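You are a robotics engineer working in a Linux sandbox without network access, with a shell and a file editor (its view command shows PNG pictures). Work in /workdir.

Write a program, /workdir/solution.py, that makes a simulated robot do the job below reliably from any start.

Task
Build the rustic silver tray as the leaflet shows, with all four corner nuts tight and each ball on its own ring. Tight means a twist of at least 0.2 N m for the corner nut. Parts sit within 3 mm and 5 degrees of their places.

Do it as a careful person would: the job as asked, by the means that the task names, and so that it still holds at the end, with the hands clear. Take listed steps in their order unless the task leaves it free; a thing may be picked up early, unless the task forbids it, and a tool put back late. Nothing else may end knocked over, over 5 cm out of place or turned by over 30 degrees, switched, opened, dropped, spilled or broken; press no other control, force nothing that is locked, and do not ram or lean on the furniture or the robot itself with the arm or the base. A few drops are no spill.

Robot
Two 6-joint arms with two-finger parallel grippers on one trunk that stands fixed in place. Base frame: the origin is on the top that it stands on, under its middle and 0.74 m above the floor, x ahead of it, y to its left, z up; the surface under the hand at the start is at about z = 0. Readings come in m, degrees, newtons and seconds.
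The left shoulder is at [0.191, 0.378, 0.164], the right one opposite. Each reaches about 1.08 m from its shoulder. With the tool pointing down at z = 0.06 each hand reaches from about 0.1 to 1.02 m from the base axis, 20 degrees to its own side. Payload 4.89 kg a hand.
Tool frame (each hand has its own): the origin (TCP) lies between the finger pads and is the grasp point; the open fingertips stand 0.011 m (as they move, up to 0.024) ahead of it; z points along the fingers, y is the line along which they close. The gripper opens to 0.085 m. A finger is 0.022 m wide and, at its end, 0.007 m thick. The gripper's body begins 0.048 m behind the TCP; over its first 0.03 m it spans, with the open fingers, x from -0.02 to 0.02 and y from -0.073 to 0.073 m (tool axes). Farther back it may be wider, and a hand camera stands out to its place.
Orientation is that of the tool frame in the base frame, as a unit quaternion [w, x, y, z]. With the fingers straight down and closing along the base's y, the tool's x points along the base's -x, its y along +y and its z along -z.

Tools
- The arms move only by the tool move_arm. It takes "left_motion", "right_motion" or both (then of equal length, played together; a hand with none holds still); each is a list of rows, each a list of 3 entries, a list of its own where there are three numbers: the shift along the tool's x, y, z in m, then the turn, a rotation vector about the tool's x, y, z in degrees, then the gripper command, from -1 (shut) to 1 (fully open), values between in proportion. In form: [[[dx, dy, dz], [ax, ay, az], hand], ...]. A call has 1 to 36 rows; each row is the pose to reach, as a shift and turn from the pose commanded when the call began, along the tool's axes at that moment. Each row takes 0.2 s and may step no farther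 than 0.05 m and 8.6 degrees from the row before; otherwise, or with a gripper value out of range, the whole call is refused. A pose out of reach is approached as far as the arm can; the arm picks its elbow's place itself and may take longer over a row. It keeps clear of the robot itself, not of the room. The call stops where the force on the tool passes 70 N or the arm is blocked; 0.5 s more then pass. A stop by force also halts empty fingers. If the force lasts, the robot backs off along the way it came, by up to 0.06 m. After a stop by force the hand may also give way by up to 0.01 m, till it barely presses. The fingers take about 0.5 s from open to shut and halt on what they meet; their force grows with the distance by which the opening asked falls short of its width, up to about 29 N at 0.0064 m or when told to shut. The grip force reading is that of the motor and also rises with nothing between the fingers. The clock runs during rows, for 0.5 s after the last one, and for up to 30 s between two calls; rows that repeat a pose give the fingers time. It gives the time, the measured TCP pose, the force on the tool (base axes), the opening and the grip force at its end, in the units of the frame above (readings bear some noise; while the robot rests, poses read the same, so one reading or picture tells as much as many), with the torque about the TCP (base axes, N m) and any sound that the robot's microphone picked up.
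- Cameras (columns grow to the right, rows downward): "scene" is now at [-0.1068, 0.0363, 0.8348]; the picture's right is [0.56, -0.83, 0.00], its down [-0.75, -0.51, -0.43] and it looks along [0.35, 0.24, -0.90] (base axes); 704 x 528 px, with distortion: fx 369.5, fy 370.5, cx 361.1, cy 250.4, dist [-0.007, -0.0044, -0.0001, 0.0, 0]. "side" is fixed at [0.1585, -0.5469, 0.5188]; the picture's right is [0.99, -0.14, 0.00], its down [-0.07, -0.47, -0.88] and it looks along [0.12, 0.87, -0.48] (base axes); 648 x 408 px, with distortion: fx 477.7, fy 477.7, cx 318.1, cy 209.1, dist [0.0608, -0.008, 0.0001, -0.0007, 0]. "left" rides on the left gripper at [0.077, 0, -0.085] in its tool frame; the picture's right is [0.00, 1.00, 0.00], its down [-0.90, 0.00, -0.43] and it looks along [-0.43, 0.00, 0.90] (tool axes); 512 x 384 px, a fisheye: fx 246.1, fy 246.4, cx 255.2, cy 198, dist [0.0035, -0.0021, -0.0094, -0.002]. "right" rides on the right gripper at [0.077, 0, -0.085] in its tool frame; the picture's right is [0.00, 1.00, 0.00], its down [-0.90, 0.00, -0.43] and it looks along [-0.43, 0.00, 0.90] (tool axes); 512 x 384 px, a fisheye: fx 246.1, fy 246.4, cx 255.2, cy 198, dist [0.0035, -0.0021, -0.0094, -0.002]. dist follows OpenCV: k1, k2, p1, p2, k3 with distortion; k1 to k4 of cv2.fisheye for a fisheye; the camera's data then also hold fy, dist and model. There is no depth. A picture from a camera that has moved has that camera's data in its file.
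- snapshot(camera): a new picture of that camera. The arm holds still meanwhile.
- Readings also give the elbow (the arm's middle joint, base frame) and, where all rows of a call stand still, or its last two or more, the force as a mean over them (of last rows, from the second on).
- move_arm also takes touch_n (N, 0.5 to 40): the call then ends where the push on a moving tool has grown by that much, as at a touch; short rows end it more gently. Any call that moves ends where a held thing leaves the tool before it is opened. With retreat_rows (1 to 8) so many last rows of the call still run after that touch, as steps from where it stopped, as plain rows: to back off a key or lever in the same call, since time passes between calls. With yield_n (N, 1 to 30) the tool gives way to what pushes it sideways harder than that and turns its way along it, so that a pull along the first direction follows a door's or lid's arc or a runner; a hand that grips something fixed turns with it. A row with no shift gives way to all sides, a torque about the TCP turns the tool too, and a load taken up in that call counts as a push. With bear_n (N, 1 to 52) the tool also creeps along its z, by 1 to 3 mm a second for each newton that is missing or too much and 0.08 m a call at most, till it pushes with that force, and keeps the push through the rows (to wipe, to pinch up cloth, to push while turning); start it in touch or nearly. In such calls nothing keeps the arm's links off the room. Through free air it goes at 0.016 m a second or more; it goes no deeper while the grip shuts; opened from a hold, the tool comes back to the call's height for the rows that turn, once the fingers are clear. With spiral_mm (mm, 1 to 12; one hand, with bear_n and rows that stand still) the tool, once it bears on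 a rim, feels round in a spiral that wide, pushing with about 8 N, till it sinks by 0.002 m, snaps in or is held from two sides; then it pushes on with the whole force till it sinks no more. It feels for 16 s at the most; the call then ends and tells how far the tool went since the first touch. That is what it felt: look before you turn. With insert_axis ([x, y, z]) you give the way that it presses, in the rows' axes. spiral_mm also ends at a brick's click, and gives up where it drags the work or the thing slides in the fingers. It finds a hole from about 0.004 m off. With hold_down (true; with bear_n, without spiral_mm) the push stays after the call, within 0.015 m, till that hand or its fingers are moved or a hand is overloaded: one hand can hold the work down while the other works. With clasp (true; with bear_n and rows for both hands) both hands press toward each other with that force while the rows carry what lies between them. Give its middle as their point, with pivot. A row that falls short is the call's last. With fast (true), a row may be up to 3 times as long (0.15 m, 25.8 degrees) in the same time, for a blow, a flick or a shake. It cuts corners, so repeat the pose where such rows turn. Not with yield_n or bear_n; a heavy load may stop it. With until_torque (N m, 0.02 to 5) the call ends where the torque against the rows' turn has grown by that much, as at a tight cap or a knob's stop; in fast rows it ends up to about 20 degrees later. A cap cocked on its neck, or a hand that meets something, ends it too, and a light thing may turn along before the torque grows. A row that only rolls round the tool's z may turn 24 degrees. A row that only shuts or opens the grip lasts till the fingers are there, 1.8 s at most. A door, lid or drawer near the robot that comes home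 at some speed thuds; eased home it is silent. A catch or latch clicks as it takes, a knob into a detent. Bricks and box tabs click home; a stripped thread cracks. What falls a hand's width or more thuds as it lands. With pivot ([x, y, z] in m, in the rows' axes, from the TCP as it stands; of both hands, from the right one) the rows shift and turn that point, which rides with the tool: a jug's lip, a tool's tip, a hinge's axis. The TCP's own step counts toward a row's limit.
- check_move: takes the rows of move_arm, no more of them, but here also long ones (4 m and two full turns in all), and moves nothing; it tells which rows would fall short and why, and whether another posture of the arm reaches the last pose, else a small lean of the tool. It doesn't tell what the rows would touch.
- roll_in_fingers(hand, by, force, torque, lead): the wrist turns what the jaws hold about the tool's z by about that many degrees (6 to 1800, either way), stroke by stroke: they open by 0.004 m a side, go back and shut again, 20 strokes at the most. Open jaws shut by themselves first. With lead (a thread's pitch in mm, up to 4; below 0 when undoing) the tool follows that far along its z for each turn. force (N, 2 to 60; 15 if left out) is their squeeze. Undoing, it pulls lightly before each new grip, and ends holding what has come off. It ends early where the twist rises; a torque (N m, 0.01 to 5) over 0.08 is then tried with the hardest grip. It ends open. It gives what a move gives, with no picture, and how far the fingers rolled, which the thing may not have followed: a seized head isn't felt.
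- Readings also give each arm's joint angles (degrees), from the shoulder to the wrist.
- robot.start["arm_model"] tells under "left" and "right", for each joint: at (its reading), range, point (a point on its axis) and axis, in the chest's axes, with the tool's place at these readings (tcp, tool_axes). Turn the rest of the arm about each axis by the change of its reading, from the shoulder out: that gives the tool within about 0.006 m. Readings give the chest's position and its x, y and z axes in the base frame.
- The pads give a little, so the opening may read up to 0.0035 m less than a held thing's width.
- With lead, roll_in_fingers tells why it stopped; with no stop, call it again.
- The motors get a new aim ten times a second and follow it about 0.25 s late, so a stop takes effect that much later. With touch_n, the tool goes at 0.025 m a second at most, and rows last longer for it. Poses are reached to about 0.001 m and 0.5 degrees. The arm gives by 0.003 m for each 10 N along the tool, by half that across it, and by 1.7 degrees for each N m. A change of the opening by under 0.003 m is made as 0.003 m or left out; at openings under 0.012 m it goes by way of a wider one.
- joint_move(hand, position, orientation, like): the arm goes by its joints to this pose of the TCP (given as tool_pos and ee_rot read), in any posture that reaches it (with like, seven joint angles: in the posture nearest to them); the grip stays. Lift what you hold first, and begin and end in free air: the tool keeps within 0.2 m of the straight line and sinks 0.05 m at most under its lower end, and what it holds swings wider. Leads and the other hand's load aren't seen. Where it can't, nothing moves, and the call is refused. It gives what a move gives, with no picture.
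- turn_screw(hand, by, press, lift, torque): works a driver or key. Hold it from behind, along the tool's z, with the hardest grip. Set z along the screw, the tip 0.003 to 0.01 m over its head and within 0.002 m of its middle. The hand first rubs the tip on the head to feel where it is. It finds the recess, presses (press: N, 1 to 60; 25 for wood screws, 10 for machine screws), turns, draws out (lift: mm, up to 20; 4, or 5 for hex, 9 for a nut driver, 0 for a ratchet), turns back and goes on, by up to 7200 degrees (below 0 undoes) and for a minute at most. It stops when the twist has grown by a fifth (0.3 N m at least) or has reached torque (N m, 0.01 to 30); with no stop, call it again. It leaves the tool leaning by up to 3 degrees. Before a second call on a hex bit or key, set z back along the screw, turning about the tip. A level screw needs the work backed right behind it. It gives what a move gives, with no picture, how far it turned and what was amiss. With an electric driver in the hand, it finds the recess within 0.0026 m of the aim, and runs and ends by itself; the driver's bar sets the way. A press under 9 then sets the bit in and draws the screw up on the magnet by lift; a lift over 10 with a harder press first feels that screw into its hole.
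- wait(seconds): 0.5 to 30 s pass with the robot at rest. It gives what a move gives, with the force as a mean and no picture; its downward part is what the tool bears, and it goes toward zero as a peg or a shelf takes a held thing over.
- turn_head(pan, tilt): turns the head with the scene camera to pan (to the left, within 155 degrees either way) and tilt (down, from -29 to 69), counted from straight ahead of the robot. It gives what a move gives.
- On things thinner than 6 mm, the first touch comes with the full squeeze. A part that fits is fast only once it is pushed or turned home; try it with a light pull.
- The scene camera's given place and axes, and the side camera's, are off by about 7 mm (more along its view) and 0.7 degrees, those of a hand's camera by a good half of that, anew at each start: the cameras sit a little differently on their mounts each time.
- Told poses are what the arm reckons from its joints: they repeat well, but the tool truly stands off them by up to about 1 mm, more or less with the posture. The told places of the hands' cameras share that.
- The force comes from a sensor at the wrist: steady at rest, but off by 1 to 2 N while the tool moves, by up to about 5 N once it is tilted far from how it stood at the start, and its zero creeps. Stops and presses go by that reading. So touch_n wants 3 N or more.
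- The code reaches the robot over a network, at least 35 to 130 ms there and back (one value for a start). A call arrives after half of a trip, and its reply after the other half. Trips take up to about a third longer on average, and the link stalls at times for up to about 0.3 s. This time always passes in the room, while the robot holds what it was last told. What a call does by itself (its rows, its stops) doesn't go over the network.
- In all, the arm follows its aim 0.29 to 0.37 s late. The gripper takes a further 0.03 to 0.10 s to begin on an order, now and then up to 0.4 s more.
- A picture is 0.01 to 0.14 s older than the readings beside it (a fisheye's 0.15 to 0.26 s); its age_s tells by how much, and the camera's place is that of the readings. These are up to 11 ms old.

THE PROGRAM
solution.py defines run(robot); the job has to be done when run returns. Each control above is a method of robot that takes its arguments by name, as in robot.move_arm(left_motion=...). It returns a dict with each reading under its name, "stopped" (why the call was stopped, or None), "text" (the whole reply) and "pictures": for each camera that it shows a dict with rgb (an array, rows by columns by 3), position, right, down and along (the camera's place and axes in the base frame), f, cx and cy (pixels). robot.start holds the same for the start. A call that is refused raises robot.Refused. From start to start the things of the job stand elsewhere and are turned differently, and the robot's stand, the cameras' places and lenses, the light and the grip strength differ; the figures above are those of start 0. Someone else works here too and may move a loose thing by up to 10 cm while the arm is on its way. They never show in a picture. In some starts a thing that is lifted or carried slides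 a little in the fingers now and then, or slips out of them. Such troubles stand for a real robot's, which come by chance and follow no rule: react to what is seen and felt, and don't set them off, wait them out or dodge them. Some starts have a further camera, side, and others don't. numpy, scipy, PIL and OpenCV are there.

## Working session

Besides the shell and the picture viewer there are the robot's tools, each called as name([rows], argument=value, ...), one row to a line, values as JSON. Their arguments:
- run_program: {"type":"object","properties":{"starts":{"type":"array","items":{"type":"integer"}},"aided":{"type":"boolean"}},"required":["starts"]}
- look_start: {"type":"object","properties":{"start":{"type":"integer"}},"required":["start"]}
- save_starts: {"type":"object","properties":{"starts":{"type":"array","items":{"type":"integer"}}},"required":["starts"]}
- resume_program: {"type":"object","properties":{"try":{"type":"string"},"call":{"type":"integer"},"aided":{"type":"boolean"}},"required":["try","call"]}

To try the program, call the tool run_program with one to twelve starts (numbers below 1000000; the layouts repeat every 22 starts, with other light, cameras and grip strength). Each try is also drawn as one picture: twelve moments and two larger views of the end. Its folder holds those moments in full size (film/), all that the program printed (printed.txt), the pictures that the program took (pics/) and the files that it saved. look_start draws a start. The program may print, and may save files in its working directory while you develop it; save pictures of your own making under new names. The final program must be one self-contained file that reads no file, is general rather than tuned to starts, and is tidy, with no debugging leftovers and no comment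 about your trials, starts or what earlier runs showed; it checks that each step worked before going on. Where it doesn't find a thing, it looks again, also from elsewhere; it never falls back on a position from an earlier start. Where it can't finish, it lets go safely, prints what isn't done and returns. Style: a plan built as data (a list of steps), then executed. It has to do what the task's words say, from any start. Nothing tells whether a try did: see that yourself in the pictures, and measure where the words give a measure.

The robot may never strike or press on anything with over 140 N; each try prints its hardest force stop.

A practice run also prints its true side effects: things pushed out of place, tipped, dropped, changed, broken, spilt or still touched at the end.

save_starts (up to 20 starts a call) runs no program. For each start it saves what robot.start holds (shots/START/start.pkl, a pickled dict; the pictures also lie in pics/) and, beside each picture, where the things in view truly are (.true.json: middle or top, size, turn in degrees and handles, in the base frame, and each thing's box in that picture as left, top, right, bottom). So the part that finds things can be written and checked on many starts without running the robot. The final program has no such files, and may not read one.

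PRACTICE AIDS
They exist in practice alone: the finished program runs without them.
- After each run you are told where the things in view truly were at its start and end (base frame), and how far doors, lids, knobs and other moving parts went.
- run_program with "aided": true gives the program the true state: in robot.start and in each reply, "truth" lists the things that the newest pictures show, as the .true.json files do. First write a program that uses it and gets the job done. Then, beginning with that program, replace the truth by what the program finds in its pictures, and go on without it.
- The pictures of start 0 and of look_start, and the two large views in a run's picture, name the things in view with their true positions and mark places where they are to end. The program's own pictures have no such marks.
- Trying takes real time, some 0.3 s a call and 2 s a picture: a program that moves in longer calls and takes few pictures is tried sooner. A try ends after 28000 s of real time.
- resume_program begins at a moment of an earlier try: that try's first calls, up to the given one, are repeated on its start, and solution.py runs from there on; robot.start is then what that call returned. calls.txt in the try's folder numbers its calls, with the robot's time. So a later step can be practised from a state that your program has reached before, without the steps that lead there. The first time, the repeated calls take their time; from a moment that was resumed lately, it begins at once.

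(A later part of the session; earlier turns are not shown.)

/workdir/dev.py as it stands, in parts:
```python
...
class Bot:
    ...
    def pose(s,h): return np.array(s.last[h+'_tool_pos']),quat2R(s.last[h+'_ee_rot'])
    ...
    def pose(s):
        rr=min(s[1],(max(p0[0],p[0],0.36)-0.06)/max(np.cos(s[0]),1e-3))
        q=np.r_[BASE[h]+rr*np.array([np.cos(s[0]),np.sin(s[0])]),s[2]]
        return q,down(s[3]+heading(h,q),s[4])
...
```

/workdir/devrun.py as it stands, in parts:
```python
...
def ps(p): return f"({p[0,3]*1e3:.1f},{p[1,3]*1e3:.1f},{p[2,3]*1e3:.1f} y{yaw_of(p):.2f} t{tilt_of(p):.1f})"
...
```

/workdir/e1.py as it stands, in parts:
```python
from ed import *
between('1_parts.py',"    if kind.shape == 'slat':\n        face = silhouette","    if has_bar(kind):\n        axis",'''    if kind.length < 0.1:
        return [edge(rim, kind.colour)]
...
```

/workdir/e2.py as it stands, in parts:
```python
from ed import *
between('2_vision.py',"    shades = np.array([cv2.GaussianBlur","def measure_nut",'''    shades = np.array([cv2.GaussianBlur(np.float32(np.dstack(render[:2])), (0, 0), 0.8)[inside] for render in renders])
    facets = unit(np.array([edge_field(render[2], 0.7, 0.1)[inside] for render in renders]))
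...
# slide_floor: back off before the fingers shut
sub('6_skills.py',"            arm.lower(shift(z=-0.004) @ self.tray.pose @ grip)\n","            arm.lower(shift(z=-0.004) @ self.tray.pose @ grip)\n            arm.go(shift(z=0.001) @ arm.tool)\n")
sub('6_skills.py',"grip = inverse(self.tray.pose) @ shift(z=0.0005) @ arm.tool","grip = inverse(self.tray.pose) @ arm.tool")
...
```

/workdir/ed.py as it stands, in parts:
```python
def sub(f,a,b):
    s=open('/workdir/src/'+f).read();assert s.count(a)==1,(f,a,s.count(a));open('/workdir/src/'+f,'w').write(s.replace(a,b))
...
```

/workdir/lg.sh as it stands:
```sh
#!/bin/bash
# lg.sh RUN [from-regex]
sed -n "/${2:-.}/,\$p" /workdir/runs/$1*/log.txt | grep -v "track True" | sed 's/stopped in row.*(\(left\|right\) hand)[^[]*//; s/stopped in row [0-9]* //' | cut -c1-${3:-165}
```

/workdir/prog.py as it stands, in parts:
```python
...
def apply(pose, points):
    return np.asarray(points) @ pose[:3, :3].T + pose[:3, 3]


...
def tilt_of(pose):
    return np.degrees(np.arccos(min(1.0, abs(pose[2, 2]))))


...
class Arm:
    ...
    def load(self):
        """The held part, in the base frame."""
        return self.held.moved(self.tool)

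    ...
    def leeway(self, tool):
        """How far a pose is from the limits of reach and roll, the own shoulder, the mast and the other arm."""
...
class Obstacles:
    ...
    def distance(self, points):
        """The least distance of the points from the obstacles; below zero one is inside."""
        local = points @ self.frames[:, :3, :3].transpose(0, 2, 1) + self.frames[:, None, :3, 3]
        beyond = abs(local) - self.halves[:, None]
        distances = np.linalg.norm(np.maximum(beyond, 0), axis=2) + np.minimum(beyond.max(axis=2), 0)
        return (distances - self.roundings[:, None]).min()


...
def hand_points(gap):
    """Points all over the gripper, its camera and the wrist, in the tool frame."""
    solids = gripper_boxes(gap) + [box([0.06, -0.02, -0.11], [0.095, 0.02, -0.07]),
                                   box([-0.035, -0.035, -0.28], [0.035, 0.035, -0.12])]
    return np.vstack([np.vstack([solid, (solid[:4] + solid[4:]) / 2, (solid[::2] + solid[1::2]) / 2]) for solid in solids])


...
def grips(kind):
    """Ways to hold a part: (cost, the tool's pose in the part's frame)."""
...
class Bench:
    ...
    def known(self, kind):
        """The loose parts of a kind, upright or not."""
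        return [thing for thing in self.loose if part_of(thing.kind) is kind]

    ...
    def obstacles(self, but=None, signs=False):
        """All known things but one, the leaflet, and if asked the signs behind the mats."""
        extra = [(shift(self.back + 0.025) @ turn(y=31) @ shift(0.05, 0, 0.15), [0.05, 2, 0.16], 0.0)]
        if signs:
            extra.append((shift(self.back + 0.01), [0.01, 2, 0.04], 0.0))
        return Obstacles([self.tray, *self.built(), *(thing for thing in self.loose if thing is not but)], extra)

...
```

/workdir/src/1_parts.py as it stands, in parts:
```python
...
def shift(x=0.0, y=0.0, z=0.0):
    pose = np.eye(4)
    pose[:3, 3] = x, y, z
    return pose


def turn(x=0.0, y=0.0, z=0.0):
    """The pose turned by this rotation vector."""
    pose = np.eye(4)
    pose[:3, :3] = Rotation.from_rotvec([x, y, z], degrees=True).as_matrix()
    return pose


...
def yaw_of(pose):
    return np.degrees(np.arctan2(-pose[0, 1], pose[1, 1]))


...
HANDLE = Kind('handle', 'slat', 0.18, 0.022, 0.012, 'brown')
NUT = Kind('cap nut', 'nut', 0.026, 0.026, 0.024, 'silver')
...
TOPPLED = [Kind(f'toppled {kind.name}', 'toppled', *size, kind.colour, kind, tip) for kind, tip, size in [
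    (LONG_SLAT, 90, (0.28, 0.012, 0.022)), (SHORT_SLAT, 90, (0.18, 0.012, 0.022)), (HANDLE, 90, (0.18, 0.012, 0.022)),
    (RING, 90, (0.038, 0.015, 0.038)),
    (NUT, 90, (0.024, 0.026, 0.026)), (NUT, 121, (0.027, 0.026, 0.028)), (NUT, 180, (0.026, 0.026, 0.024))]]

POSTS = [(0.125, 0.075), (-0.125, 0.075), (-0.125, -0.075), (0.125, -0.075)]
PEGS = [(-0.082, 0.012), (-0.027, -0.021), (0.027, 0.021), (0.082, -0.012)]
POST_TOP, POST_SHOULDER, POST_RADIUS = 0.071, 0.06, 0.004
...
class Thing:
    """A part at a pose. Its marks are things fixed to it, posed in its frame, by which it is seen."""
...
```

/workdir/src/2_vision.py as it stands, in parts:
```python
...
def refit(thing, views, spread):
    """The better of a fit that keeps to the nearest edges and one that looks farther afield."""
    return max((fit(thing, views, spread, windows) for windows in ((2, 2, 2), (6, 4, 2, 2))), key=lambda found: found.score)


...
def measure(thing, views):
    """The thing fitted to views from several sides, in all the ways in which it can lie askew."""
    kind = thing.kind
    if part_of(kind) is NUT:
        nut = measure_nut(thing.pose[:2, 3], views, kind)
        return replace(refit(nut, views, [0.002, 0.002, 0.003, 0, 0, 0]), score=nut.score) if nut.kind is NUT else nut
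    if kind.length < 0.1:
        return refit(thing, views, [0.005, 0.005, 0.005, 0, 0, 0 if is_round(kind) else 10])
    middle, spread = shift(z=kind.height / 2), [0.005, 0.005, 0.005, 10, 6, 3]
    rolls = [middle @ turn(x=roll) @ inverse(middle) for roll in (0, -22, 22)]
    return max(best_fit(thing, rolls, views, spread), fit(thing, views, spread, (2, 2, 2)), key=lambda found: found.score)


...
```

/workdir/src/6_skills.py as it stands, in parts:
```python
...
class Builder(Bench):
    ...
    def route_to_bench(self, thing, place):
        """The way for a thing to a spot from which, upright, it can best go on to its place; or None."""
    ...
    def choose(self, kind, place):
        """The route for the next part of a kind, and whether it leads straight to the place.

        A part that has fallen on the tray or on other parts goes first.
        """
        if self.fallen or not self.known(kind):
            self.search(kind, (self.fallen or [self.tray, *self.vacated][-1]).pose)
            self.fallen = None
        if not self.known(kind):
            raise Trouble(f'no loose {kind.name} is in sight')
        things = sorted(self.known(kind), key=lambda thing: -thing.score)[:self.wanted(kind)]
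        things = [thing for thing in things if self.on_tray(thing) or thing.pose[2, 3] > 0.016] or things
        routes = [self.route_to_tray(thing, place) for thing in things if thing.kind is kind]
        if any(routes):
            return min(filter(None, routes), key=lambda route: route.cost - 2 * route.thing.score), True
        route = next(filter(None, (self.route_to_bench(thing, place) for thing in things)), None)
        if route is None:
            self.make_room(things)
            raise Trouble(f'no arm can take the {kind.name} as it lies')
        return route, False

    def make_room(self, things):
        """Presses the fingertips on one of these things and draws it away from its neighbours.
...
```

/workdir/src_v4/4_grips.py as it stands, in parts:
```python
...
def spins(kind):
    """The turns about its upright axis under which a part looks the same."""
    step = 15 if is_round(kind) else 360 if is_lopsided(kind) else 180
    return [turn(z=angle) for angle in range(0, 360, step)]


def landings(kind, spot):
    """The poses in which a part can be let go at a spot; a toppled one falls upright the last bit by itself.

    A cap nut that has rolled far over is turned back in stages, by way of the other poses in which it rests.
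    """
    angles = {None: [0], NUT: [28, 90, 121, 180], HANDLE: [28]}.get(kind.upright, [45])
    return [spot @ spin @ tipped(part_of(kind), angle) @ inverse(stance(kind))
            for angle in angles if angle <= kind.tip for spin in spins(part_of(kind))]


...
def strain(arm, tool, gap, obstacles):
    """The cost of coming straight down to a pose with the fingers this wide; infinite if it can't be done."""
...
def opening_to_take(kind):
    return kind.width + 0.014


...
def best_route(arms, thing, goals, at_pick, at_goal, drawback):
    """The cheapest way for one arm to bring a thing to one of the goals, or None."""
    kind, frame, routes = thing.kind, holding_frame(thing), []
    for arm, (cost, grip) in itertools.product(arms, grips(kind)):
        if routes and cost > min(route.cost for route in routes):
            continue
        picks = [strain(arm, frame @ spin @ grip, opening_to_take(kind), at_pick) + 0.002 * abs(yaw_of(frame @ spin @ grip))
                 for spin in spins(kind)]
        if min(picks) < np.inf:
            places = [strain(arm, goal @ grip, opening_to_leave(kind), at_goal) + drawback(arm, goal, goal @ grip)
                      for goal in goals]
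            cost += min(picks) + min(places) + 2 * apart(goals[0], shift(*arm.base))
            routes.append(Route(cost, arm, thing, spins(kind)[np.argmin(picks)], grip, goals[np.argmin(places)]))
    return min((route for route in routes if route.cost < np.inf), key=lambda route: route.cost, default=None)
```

```bash
cd /workdir && python3 vv.py 2 640 35.30:377r 35.30:1188r; ./lg.sh 035_start30 "^\[1380\]" 200 | head -24
```

```text
[1380]   note cap nut(453.0,-238.6,12.0 y-0.00 t0.0)0.41
[1380]   looked round cap nut [ 365. -216.] missing False TILTED 
[1380]   searched cap nut missing False
[1380] choose cap nut right cost 10.81 (453.0,-238.6,12.0 y-0.00 t0.0) tool (448.3,-238.6,41.2 y-0.00 t12.0) RELAY cap nut (355.7,-472.8,36.4 y105.00 t12.0)
[1384]   examine True (453.0,-239.0,8.7 y-0.00 t0.0) 0.38
[1390]   held [-0.08  0.42 27.13  0.   12.    0.  ] 0.33 gap 0.0268 
[1390]   carry 0.16
[1392]   touch (356.5,-473.6,33.9 y105.17 t12.1) dz 6.2
[1394] choose cap nut right cost 3.21 (354.7,-468.1,7.4 y-74.83 t0.3) tool (354.6,-468.2,34.9 y0.17 t0.2) -> (416.6,-352.0,87.5 y-128.32 t0.0)
[1398]   examine False (355.9,-469.9,7.5 y-0.00 t0.0) 0.57
[1398] choose cap nut right cost 3.21 (355.9,-469.9,7.5 y-0.00 t0.0) tool (355.9,-469.9,35.0 y-0.00 t0.0) -> (416.6,-352.0,87.5 y-128.32 t0.0)
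[1402]   examine True (356.2,-469.8,7.4 y-0.00 t0.0) 0.58
[1407]   held [-0.67  0.16 27.59 -0.    0.   -0.  ] 0.49 gap 0.0268 
[1407]   carry 0.13
[1409]   held [-0.67  0.16 27.59 -0.    0.    0.  ] 0.49 gap 0.0268 
[1411]   held [-0.67  0.16 27.59 -0.    0.    0.  ] 0.49 gap 0.0268 
[1411]   misfit 0.62 line_up 0.49 [ 0.31 -0.53 17.21 -0.1   0.05 -0.29]
[1413]   held [-0.67  0.16 27.59 -0.    0.    0.  ] 0.49 gap 0.0268 
[1413]   misfit 0.45 line_up 0.49 [ 0.26 -0.38 17.01 -0.1   0.05  0.22]
[1414]   touch (420.4,-349.0,96.2 y-127.38 t0.2) dz 11.6
[1414]   pressed True 8.6 misfit 0.73
[1460]   torque stop 0.14 [-0.09, -0.38, 0.02] [0.16, -0.25, -0.26]
[1463]   twist 0.33
[1463]   screwed held z 60.8 grip 39.7 F[-0.6 -1.5  3.9] M[ 0.11 -0.09  0.31] gap 0.0268
```

View /workdir/v/m1.png

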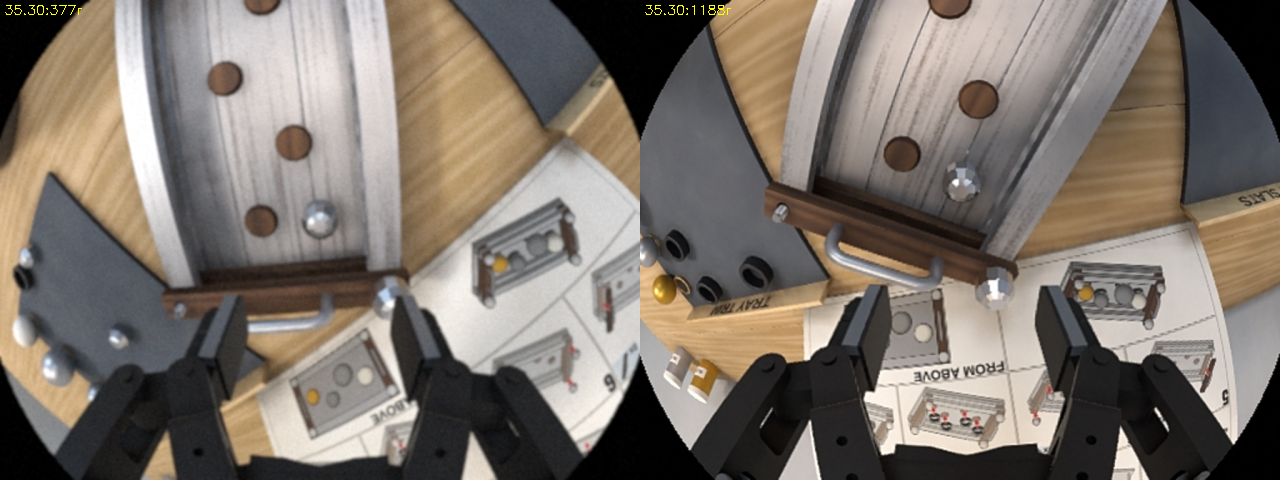

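```bash
cd /workdir && cat > e3.py <<'EOF'
from ed import *
sub('1_parts.py',"\nPOSTS = [","# A cap nut in a tight spot, which is fetched out whichever way it lies.\nSTRAY_NUT = replace(NUT, name='stray cap nut', upright=NUT)\n\nPOSTS = [")
sub('2_vision.py',"        return replace(refit(nut, views, [0.002, 0.002, 0.003, 0, 0, 0]), score=nut.score) if nut.kind is NUT else nut",
"        if kind is STRAY_NUT:\n            return Thing(kind, shift(*nut.pose[:3, 3]) @ turn(z=yaw_of(thing.pose)), nut.score)\n        return replace(refit(nut, views, [0.002, 0.002, 0.003, 0, 0, 0]), score=nut.score) if nut.kind is NUT else nut")
sub('4_grips.py',"    angles = {None: [0], NUT: [28, 90, 121, 180], HANDLE: [28]}.get(kind.upright, [45])\n","    angles = [angle for angle in {NUT: [28, 90, 121, 180], HANDLE: [28]}.get(kind.upright, [45]) if angle <= kind.tip]\n")
sub('4_grips.py',"for angle in angles if angle <= kind.tip for spin","for angle in angles or [0] for spin")
sub('6_skills.py',"        if route is None:\n            self.make_room(things)","        if route is None and things[0].kind in TOPPLED and kind is NUT:\n            things[0].kind = STRAY_NUT\n            route = self.route_to_bench(things[0], place)\n        if route is None:\n            self.make_room(things)")
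EOF
python3 e3.py && python3 build.py && cat > solution.py <<'EOF'
import sys; sys.path.insert(0,"/workdir")
def run(robot):
    s=robot.start
    print({k:v for k,v in s.items() if k.startswith('right_')})
    robot.snapshot(camera='right');robot.snapshot(camera='scene')
    try: robot.snapshot(camera='side')
    except Exception as e: print(e)
EOF
sed -n 377,383p runs/035_start30/calls.txt
```

```text
377 868.7 s snapshot
378 872.1 s move_arm
379 874.0 s move_arm
380 875.4 s move_arm
381 876.9 s move_arm
382 878.9 s move_arm
383 881.9 s move_arm
```

resume_program(try="035_start30", call=380)

```text
start 30: the program ran to its end; ended at 876 s after 3 calls; force stops 0; side effects: tray long1 is still touched; picture: runs/036_start30/film.png
truly, at the start (base frame, m): plank floor middle [0.311, -0.226, 0.035], turned -163.0 degrees; long slat middle [0.368, -0.024, 0.014], turned 1.0 degrees; long slat middle [0.367, 0.022, 0.014], turned 1.0 degrees; long slat middle [0.366, 0.068, 0.014], turned 1.0 degrees; long slat middle [0.365, 0.114, 0.014], turned 1.0 degrees; short slat middle [0.349, 0.16, 0.014], turned 1.0 degrees; short slat middle [0.349, 0.206, 0.014], turned 1.0 degrees; tray handle middle [0.353, -0.418, 0.03], turned 0.0 degrees; tray handle middle [0.353, -0.468, 0.03], turned 0.0 degrees; ball ring middle [0.227, -0.559, 0.016], turned -90.0 degrees; white plastered ball middle [0.258, -0.643, 0.033], turned -90.0 degrees; ball ring middle [0.489, -0.472, 0.016], turned 83.0 degrees; large silver ball middle [0.331, -0.643, 0.039], turned -90.0 degrees; ball ring middle [0.422, -0.579, 0.016], turned -90.0 degrees; small silver ball middle [0.404, -0.643, 0.029], turned -90.0 degrees; ball ring middle [0.495, -0.579, 0.016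], turned -90.0 degrees
truly, at the end (base frame, m): plank floor middle [0.362, -0.215, 0.035], turned 142.0 degrees; long slat middle [0.315, -0.274, 0.018], turned 141.0 degrees; long slat middle [0.409, -0.157, 0.042], turned 141.0 degrees; long slat middle [0.408, -0.156, 0.018], turned 142.0 degrees; long slat middle [0.315, -0.274, 0.042], turned 142.0 degrees; short slat middle [0.265, -0.137, 0.03], turned 52.0 degrees; short slat middle [0.46, -0.293, 0.03], turned -129.0 degrees; tray handle middle [0.265, -0.137, 0.07], turned 52.0 degrees; tray handle middle [0.46, -0.293, 0.07], turned -128.0 degrees; ball ring middle [0.227, -0.559, 0.016], turned -90.0 degrees; white plastered ball middle [0.258, -0.643, 0.033], turned -90.0 degrees; ball ring middle [0.489, -0.472, 0.016], turned 83.0 degrees; large silver ball middle [0.331, -0.643, 0.039], turned -90.0 degrees; ball ring middle [0.422, -0.579, 0.016], turned -90.0 degrees; small silver ball middle [0.404, -0.643, 0.029], turned -90.0 degrees; ball ring middle [0.495, -0.579, 0.016], turned -90.0 degrees
{'right_tool_pos': [0.4486, -0.241, 0.0648], 'right_ee_rot': [-0.003, 0.383, 0.924, 0.0], 'right_wrist_force': [0.2, -0.8, 0.9], 'right_moment': [0.09, -0.07, -0.02], 'right_finger_gap': 0.04, 'right_gripper_force': 0.0, 'right_joint angles': [6.4, 4.5, 0.0, 131.2, 135.4, 89.9, 51.4], 'right_elbow': [0.0919, -0.4089, 0.5878]}
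```

```bash
cd /workdir && ls runs/036_start30/pics | tail; python3 - <<'EOF'
import cv2,glob
fs=sorted(glob.glob('runs/036_start30/pics/*.png'))[-3:]
ims=[cv2.resize(cv2.imread(f),None,fx=1.3,fy=1.3) for f in fs]
import numpy as np
h=max(i.shape[0] for i in ims)
cv2.imwrite('v/m1.png',np.hstack([np.pad(i,((0,h-i.shape[0]),(0,0),(0,0))) for i in ims if True][:3]))
print(fs)
EOF
```

```text
428_right.json
428_right.png
429_scene.json
429_scene.png
430_side.json
430_side.png
['runs/036_start30/pics/428_right.png', 'runs/036_start30/pics/429_scene.png', 'runs/036_start30/pics/430_side.png']
```

View /workdir/v/m1.png

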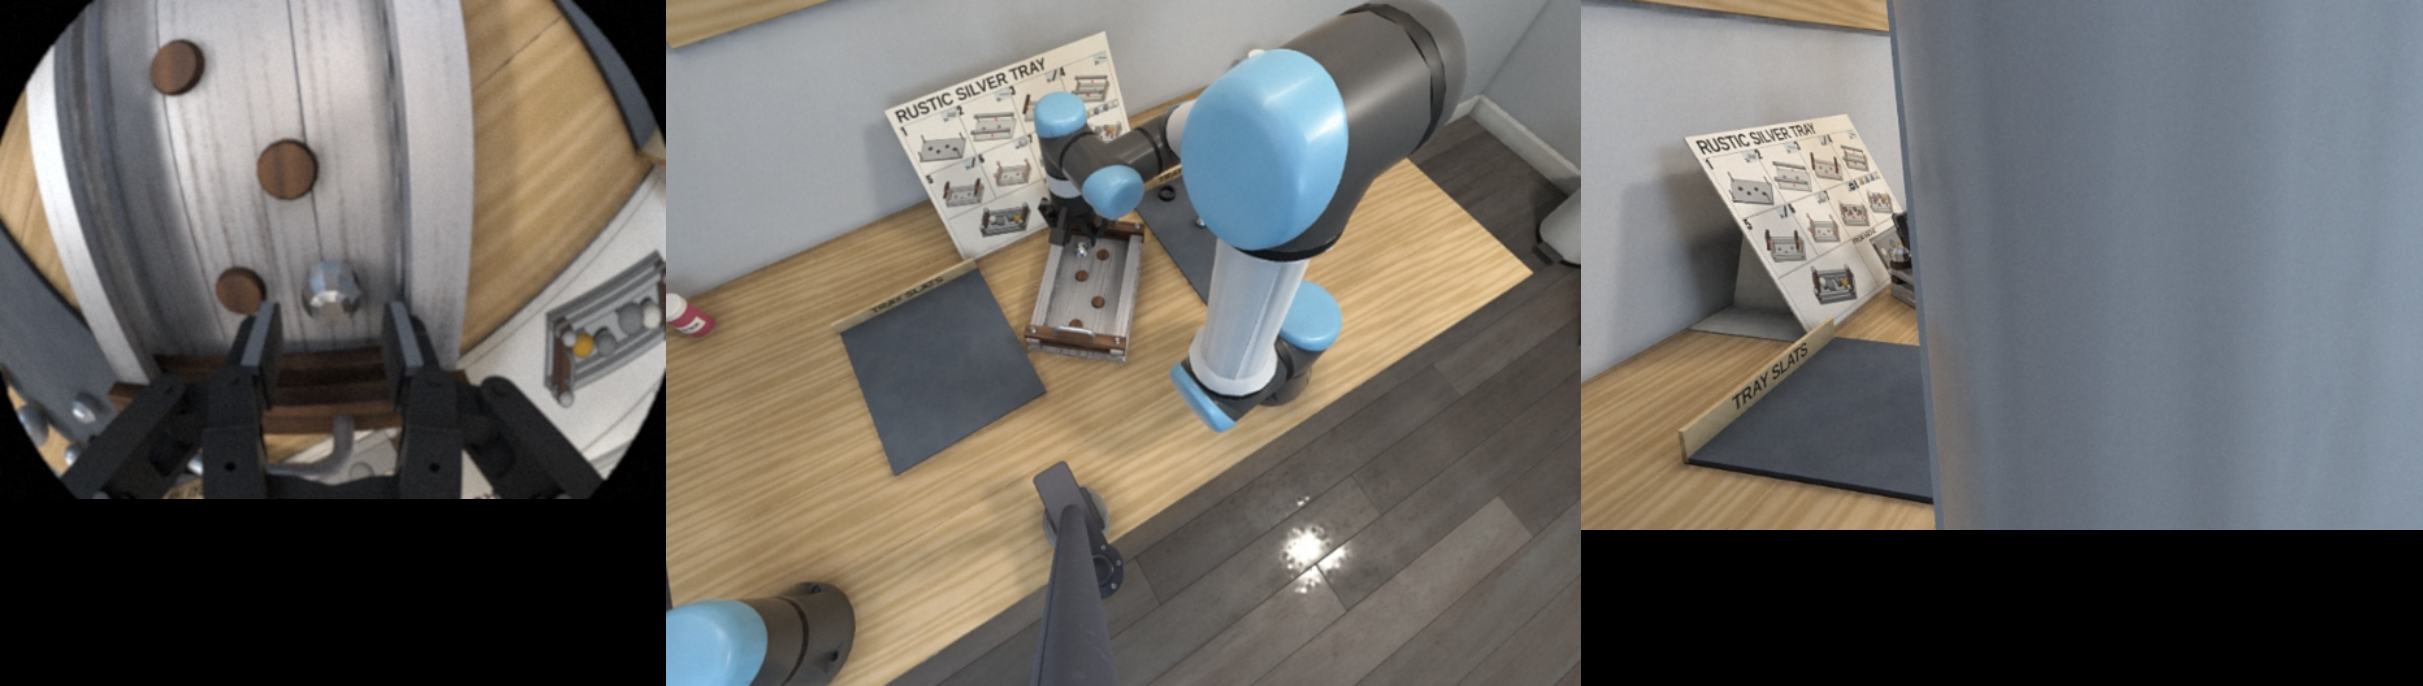

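```bash
cd /workdir && cat > e4.py <<'EOF'
from ed import *
sub('4_grips.py',"    return kind.width + 0.014\n","    return kind.width + 0.01\n")
sub('4_grips.py',"        picks = [strain(arm, frame @ spin @ grip, opening_to_take(kind), at_pick) + 0.002 * abs(yaw_of(frame @ spin @ grip))\n                 for spin in spins(kind)]",
"        picks = [strain(arm, tool, opening_to_take(kind) + 0.004, at_pick) + 0.002 * abs(yaw_of(tool))\n                 for tool in (frame @ spin @ grip for spin in spins(kind))]")
EOF
python3 e4.py; echo "Builder.fallen=None" >> devrun.py; ./st.sh 'resume=("035_start51",12),stop=13'
```

```text
(no output)
```

resume_program(try="035_start51", call=554, aided=true)

```text
start 51: the program ran to its end; ended at 1902 s after 50 calls; force stops 0; side effects: none; picture: runs/037_start51/film.png
truly, at the start (base frame, m): plank floor middle [0.247, 0.333, 0.035], turned -91.0 degrees; long slat middle [0.268, 0.53, 0.014], turned 0.0 degrees; long slat middle [0.268, 0.576, 0.014], turned 0.0 degrees; long slat middle [0.268, 0.622, 0.014], turned 0.0 degrees; long slat middle [0.268, 0.668, 0.014], turned 0.0 degrees; short slat middle [0.253, 0.714, 0.014], turned 0.0 degrees; short slat middle [0.315, 0.779, 0.014], turned 17.0 degrees; tray handle middle [0.253, 0.132, 0.03], turned 0.0 degrees; tray handle middle [0.253, 0.082, 0.03], turned 0.0 degrees; ball ring middle [0.185, 0.039, 0.016], turned 92.0 degrees; white plastered ball middle [0.158, -0.093, 0.033], turned -90.0 degrees; ball ring middle [0.2, -0.028, 0.016], turned 105.0 degrees; large silver ball middle [0.231, -0.093, 0.039], turned -90.0 degrees; ball ring middle [0.322, -0.029, 0.016], turned -90.0 degrees; small silver ball middle [0.304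, -0.093, 0.029], turned -90.0 degrees; ball ring middle [0.395, -0.029, 0.016], turned -90.0 degrees
truly, at the end (base frame, m): plank floor middle [0.335, 0.322, 0.035], turned -90.0 degrees; long slat middle [0.41, 0.321, 0.042], turned -90.0 degrees; long slat middle [0.26, 0.323, 0.042], turned -91.0 degrees; long slat middle [0.41, 0.321, 0.018], turned 89.0 degrees; long slat middle [0.26, 0.323, 0.018], turned 90.0 degrees; short slat middle [0.336, 0.446, 0.03], turned 180.0 degrees; short slat middle [0.334, 0.197, 0.03], turned -1.0 degrees; tray handle middle [0.334, 0.197, 0.07], turned 0.0 degrees; tray handle middle [0.335, 0.447, 0.07], turned 180.0 degrees; ball ring middle [0.185, 0.039, 0.016], turned 92.0 degrees; white plastered ball middle [0.158, -0.093, 0.033], turned -90.0 degrees; ball ring middle [0.2, -0.028, 0.016], turned 105.0 degrees; large silver ball middle [0.231, -0.093, 0.039], turned -90.0 degrees; ball ring middle [0.322, -0.029, 0.016], turned -90.0 degrees; small silver ball middle [0.304, -0.093, 0.029], turned -90.0 degrees; ball ring middle [0.395, -0.029, 0.016], turned -90.0 degrees
565 cap nut 3: no arm can take the cap nut as it lies
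578 cap nut 3: no arm can take the cap nut as it lies
591 cap nut 3: no arm can take the cap nut as it lies
604 cap nut 3: no arm can take the cap nut as it lies
repeated trouble
real 460
```

```bash
cd /workdir && ./lg.sh 037_start51 "step 12" 200 | head -30; python3 - <<'EOF'
from ev7 import *
b=pickle.load(open('runs/035_start51/state12.pkl','rb'));t=b.known(NUT);print([(x.kind.name,ps(x.pose)) for x in t],ps(b.tray.pose));t=t[0]
print(np.round(apply(inverse(b.tray.pose),t.pose[:3,3])*1e3))
t.kind=STRAY_NUT;ob=b.obstacles(t,signs=True);R=[]
for cost,g in grips(t.kind):
    for sp in spins(t.kind):
        tool=t.pose@sp@g
        R.append((ob.distance(apply(tool,hand_points(.04))),cost,yaw_of(tool),tilt_of(tool),[round(a.leeway(tool),3) for a in b.arms]))
for r in sorted(R,key=lambda r:-r[0])[:8]: print(np.round(r[:4],3),r[4])
EOF
```

```text
[554] == step 12 cap nut 3 clock 1597.1 real 0
[556]   touch (401.6,162.7,51.9 y-92.92 t0.1) dz 18.1
[565]   note toppled cap nut(394.0,165.0,0.0 y-108.00 t0.0)0.42
[565]   looked round cap nut [401. 163.] missing True TILTED 
[565]   made room ['stray cap nut(401.0,163.0,0.0 y-108.00 t0.0)']
[565] ## cap nut 3: no arm can take the cap nut as it lies
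[569]   touch (393.9,165.1,51.0 y87.00 t0.2) dz 17.2
[578]   note toppled cap nut(393.0,165.0,0.0 y-108.00 t0.0)0.42
[578]   looked round cap nut [394. 165.] missing True TILTED 
[578]   made room ['stray cap nut(394.0,165.0,0.0 y-108.00 t0.0)']
[578] ## cap nut 3: no arm can take the cap nut as it lies
[582]   touch (393.5,165.3,51.0 y87.25 t0.3) dz 17.2
[591]   note toppled cap nut(395.0,166.0,0.0 y-96.00 t0.0)0.42
[591]   looked round cap nut [393. 165.] missing True TILTED 
[591]   made room ['stray cap nut(393.0,165.0,0.0 y-108.00 t0.0)']
[591] ## cap nut 3: no arm can take the cap nut as it lies
[595]   touch (394.7,166.1,50.8 y-96.16 t0.0) dz 17.0
[604]   note toppled cap nut(394.0,166.0,0.0 y-96.00 t0.0)0.43
[604]   looked round cap nut [395. 166.] missing True TILTED 
[604]   made room ['stray cap nut(395.0,166.0,0.0 y-96.00 t0.0)']
[604] ## cap nut 3: no arm can take the cap nut as it lies
[('toppled cap nut', '(401.0,163.0,0.0 y-108.00 t0.0)')] (334.2,321.5,0.0 y-90.43 t0.0)
[158.  68.   0.]
[-0.    1.92 -3.   24.  ] [np.float64(0.152), np.float64(0.129)]
[-0.    0.96 -3.   12.  ] [np.float64(0.147), np.float64(0.124)]
[ -0.     0.96 -18.    12.  ] [np.float64(0.106), np.float64(0.101)]
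[ -0.     0.96 162.    12.  ] [np.float64(-0.008), np.float64(0.061)]
[ -0.01   0.   -18.     0.  ] [np.float64(0.13), np.float64(0.105)]
[-0.01  0.   -3.    0.  ] [np.float64(0.13), np.float64(0.12)]
[-0.01  0.   12.    0.  ] [np.float64(0.13), np.float64(0.12)]
[ -0.01   0.   162.     0.  ] [np.float64(-0.008), np.float64(0.057)]
```

```bash
cd /workdir && ls && wc -l src/*.py && cat st.sh build.py
```

```text
__pycache__
both.sh
build.py
cases.pkl
dev.py
devrun.py
ds.pkl
ds.py
e1.py
e2.py
e3.py
e4.py
ed.py
ev1.py
ev10.py
ev11.py
ev12.py
ev13.py
ev14.py
ev15.py
ev16.py
ev17.py
ev18.py
ev19.py
ev2.py
ev20.py
ev21.py
ev3.py
ev4.py
ev5.py
ev6.py
ev7.py
ev8.py
ev9.py
exp1.py
exp2.py
exp3.py
exp4.py
geo.py
geo2.py
lg.sh
montage.py
o1.txt
o2.txt
off.py
pics
prog.py
runs
shots
show.py
sim1.py
slides.py
solution.py
src
src_v1
src_v2
src_v3
src_v4
st.sh
start0
t1.py
t10.py
t11.py
t12.py
t13.py
t14.py
t15.py
t16.py
t17.py
t18.py
t19.py
t2.py
t20.py
t3.py
t4.py
t5.py
t6.py
t7.py
t8.py
t9.py
terms0.pkl
terms1.pkl
v
vf.py
vv.py
x.npy
  357 src/1_parts.py
  379 src/2_vision.py
  207 src/3_arm.py
  143 src/4_grips.py
  282 src/5_bench.py
  537 src/6_skills.py
   61 src/7_plan.py
 1966 total
#!/bin/bash
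# st.sh "args of devrun.go"
cd /workdir; python3 build.py
printf 'import sys; sys.path.insert(0,"/workdir")\nimport devrun\ndef run(robot): devrun.go(robot,%s)\n' "$1" > solution.py
import glob,sys
txt=''.join(open(f).read() for f in sorted(glob.glob('/workdir/src/[0-9]_*.py')))
open('/workdir/prog.py','w').write(txt)
if len(sys.argv)>1: open('/workdir/solution.py','w').write(txt)
```

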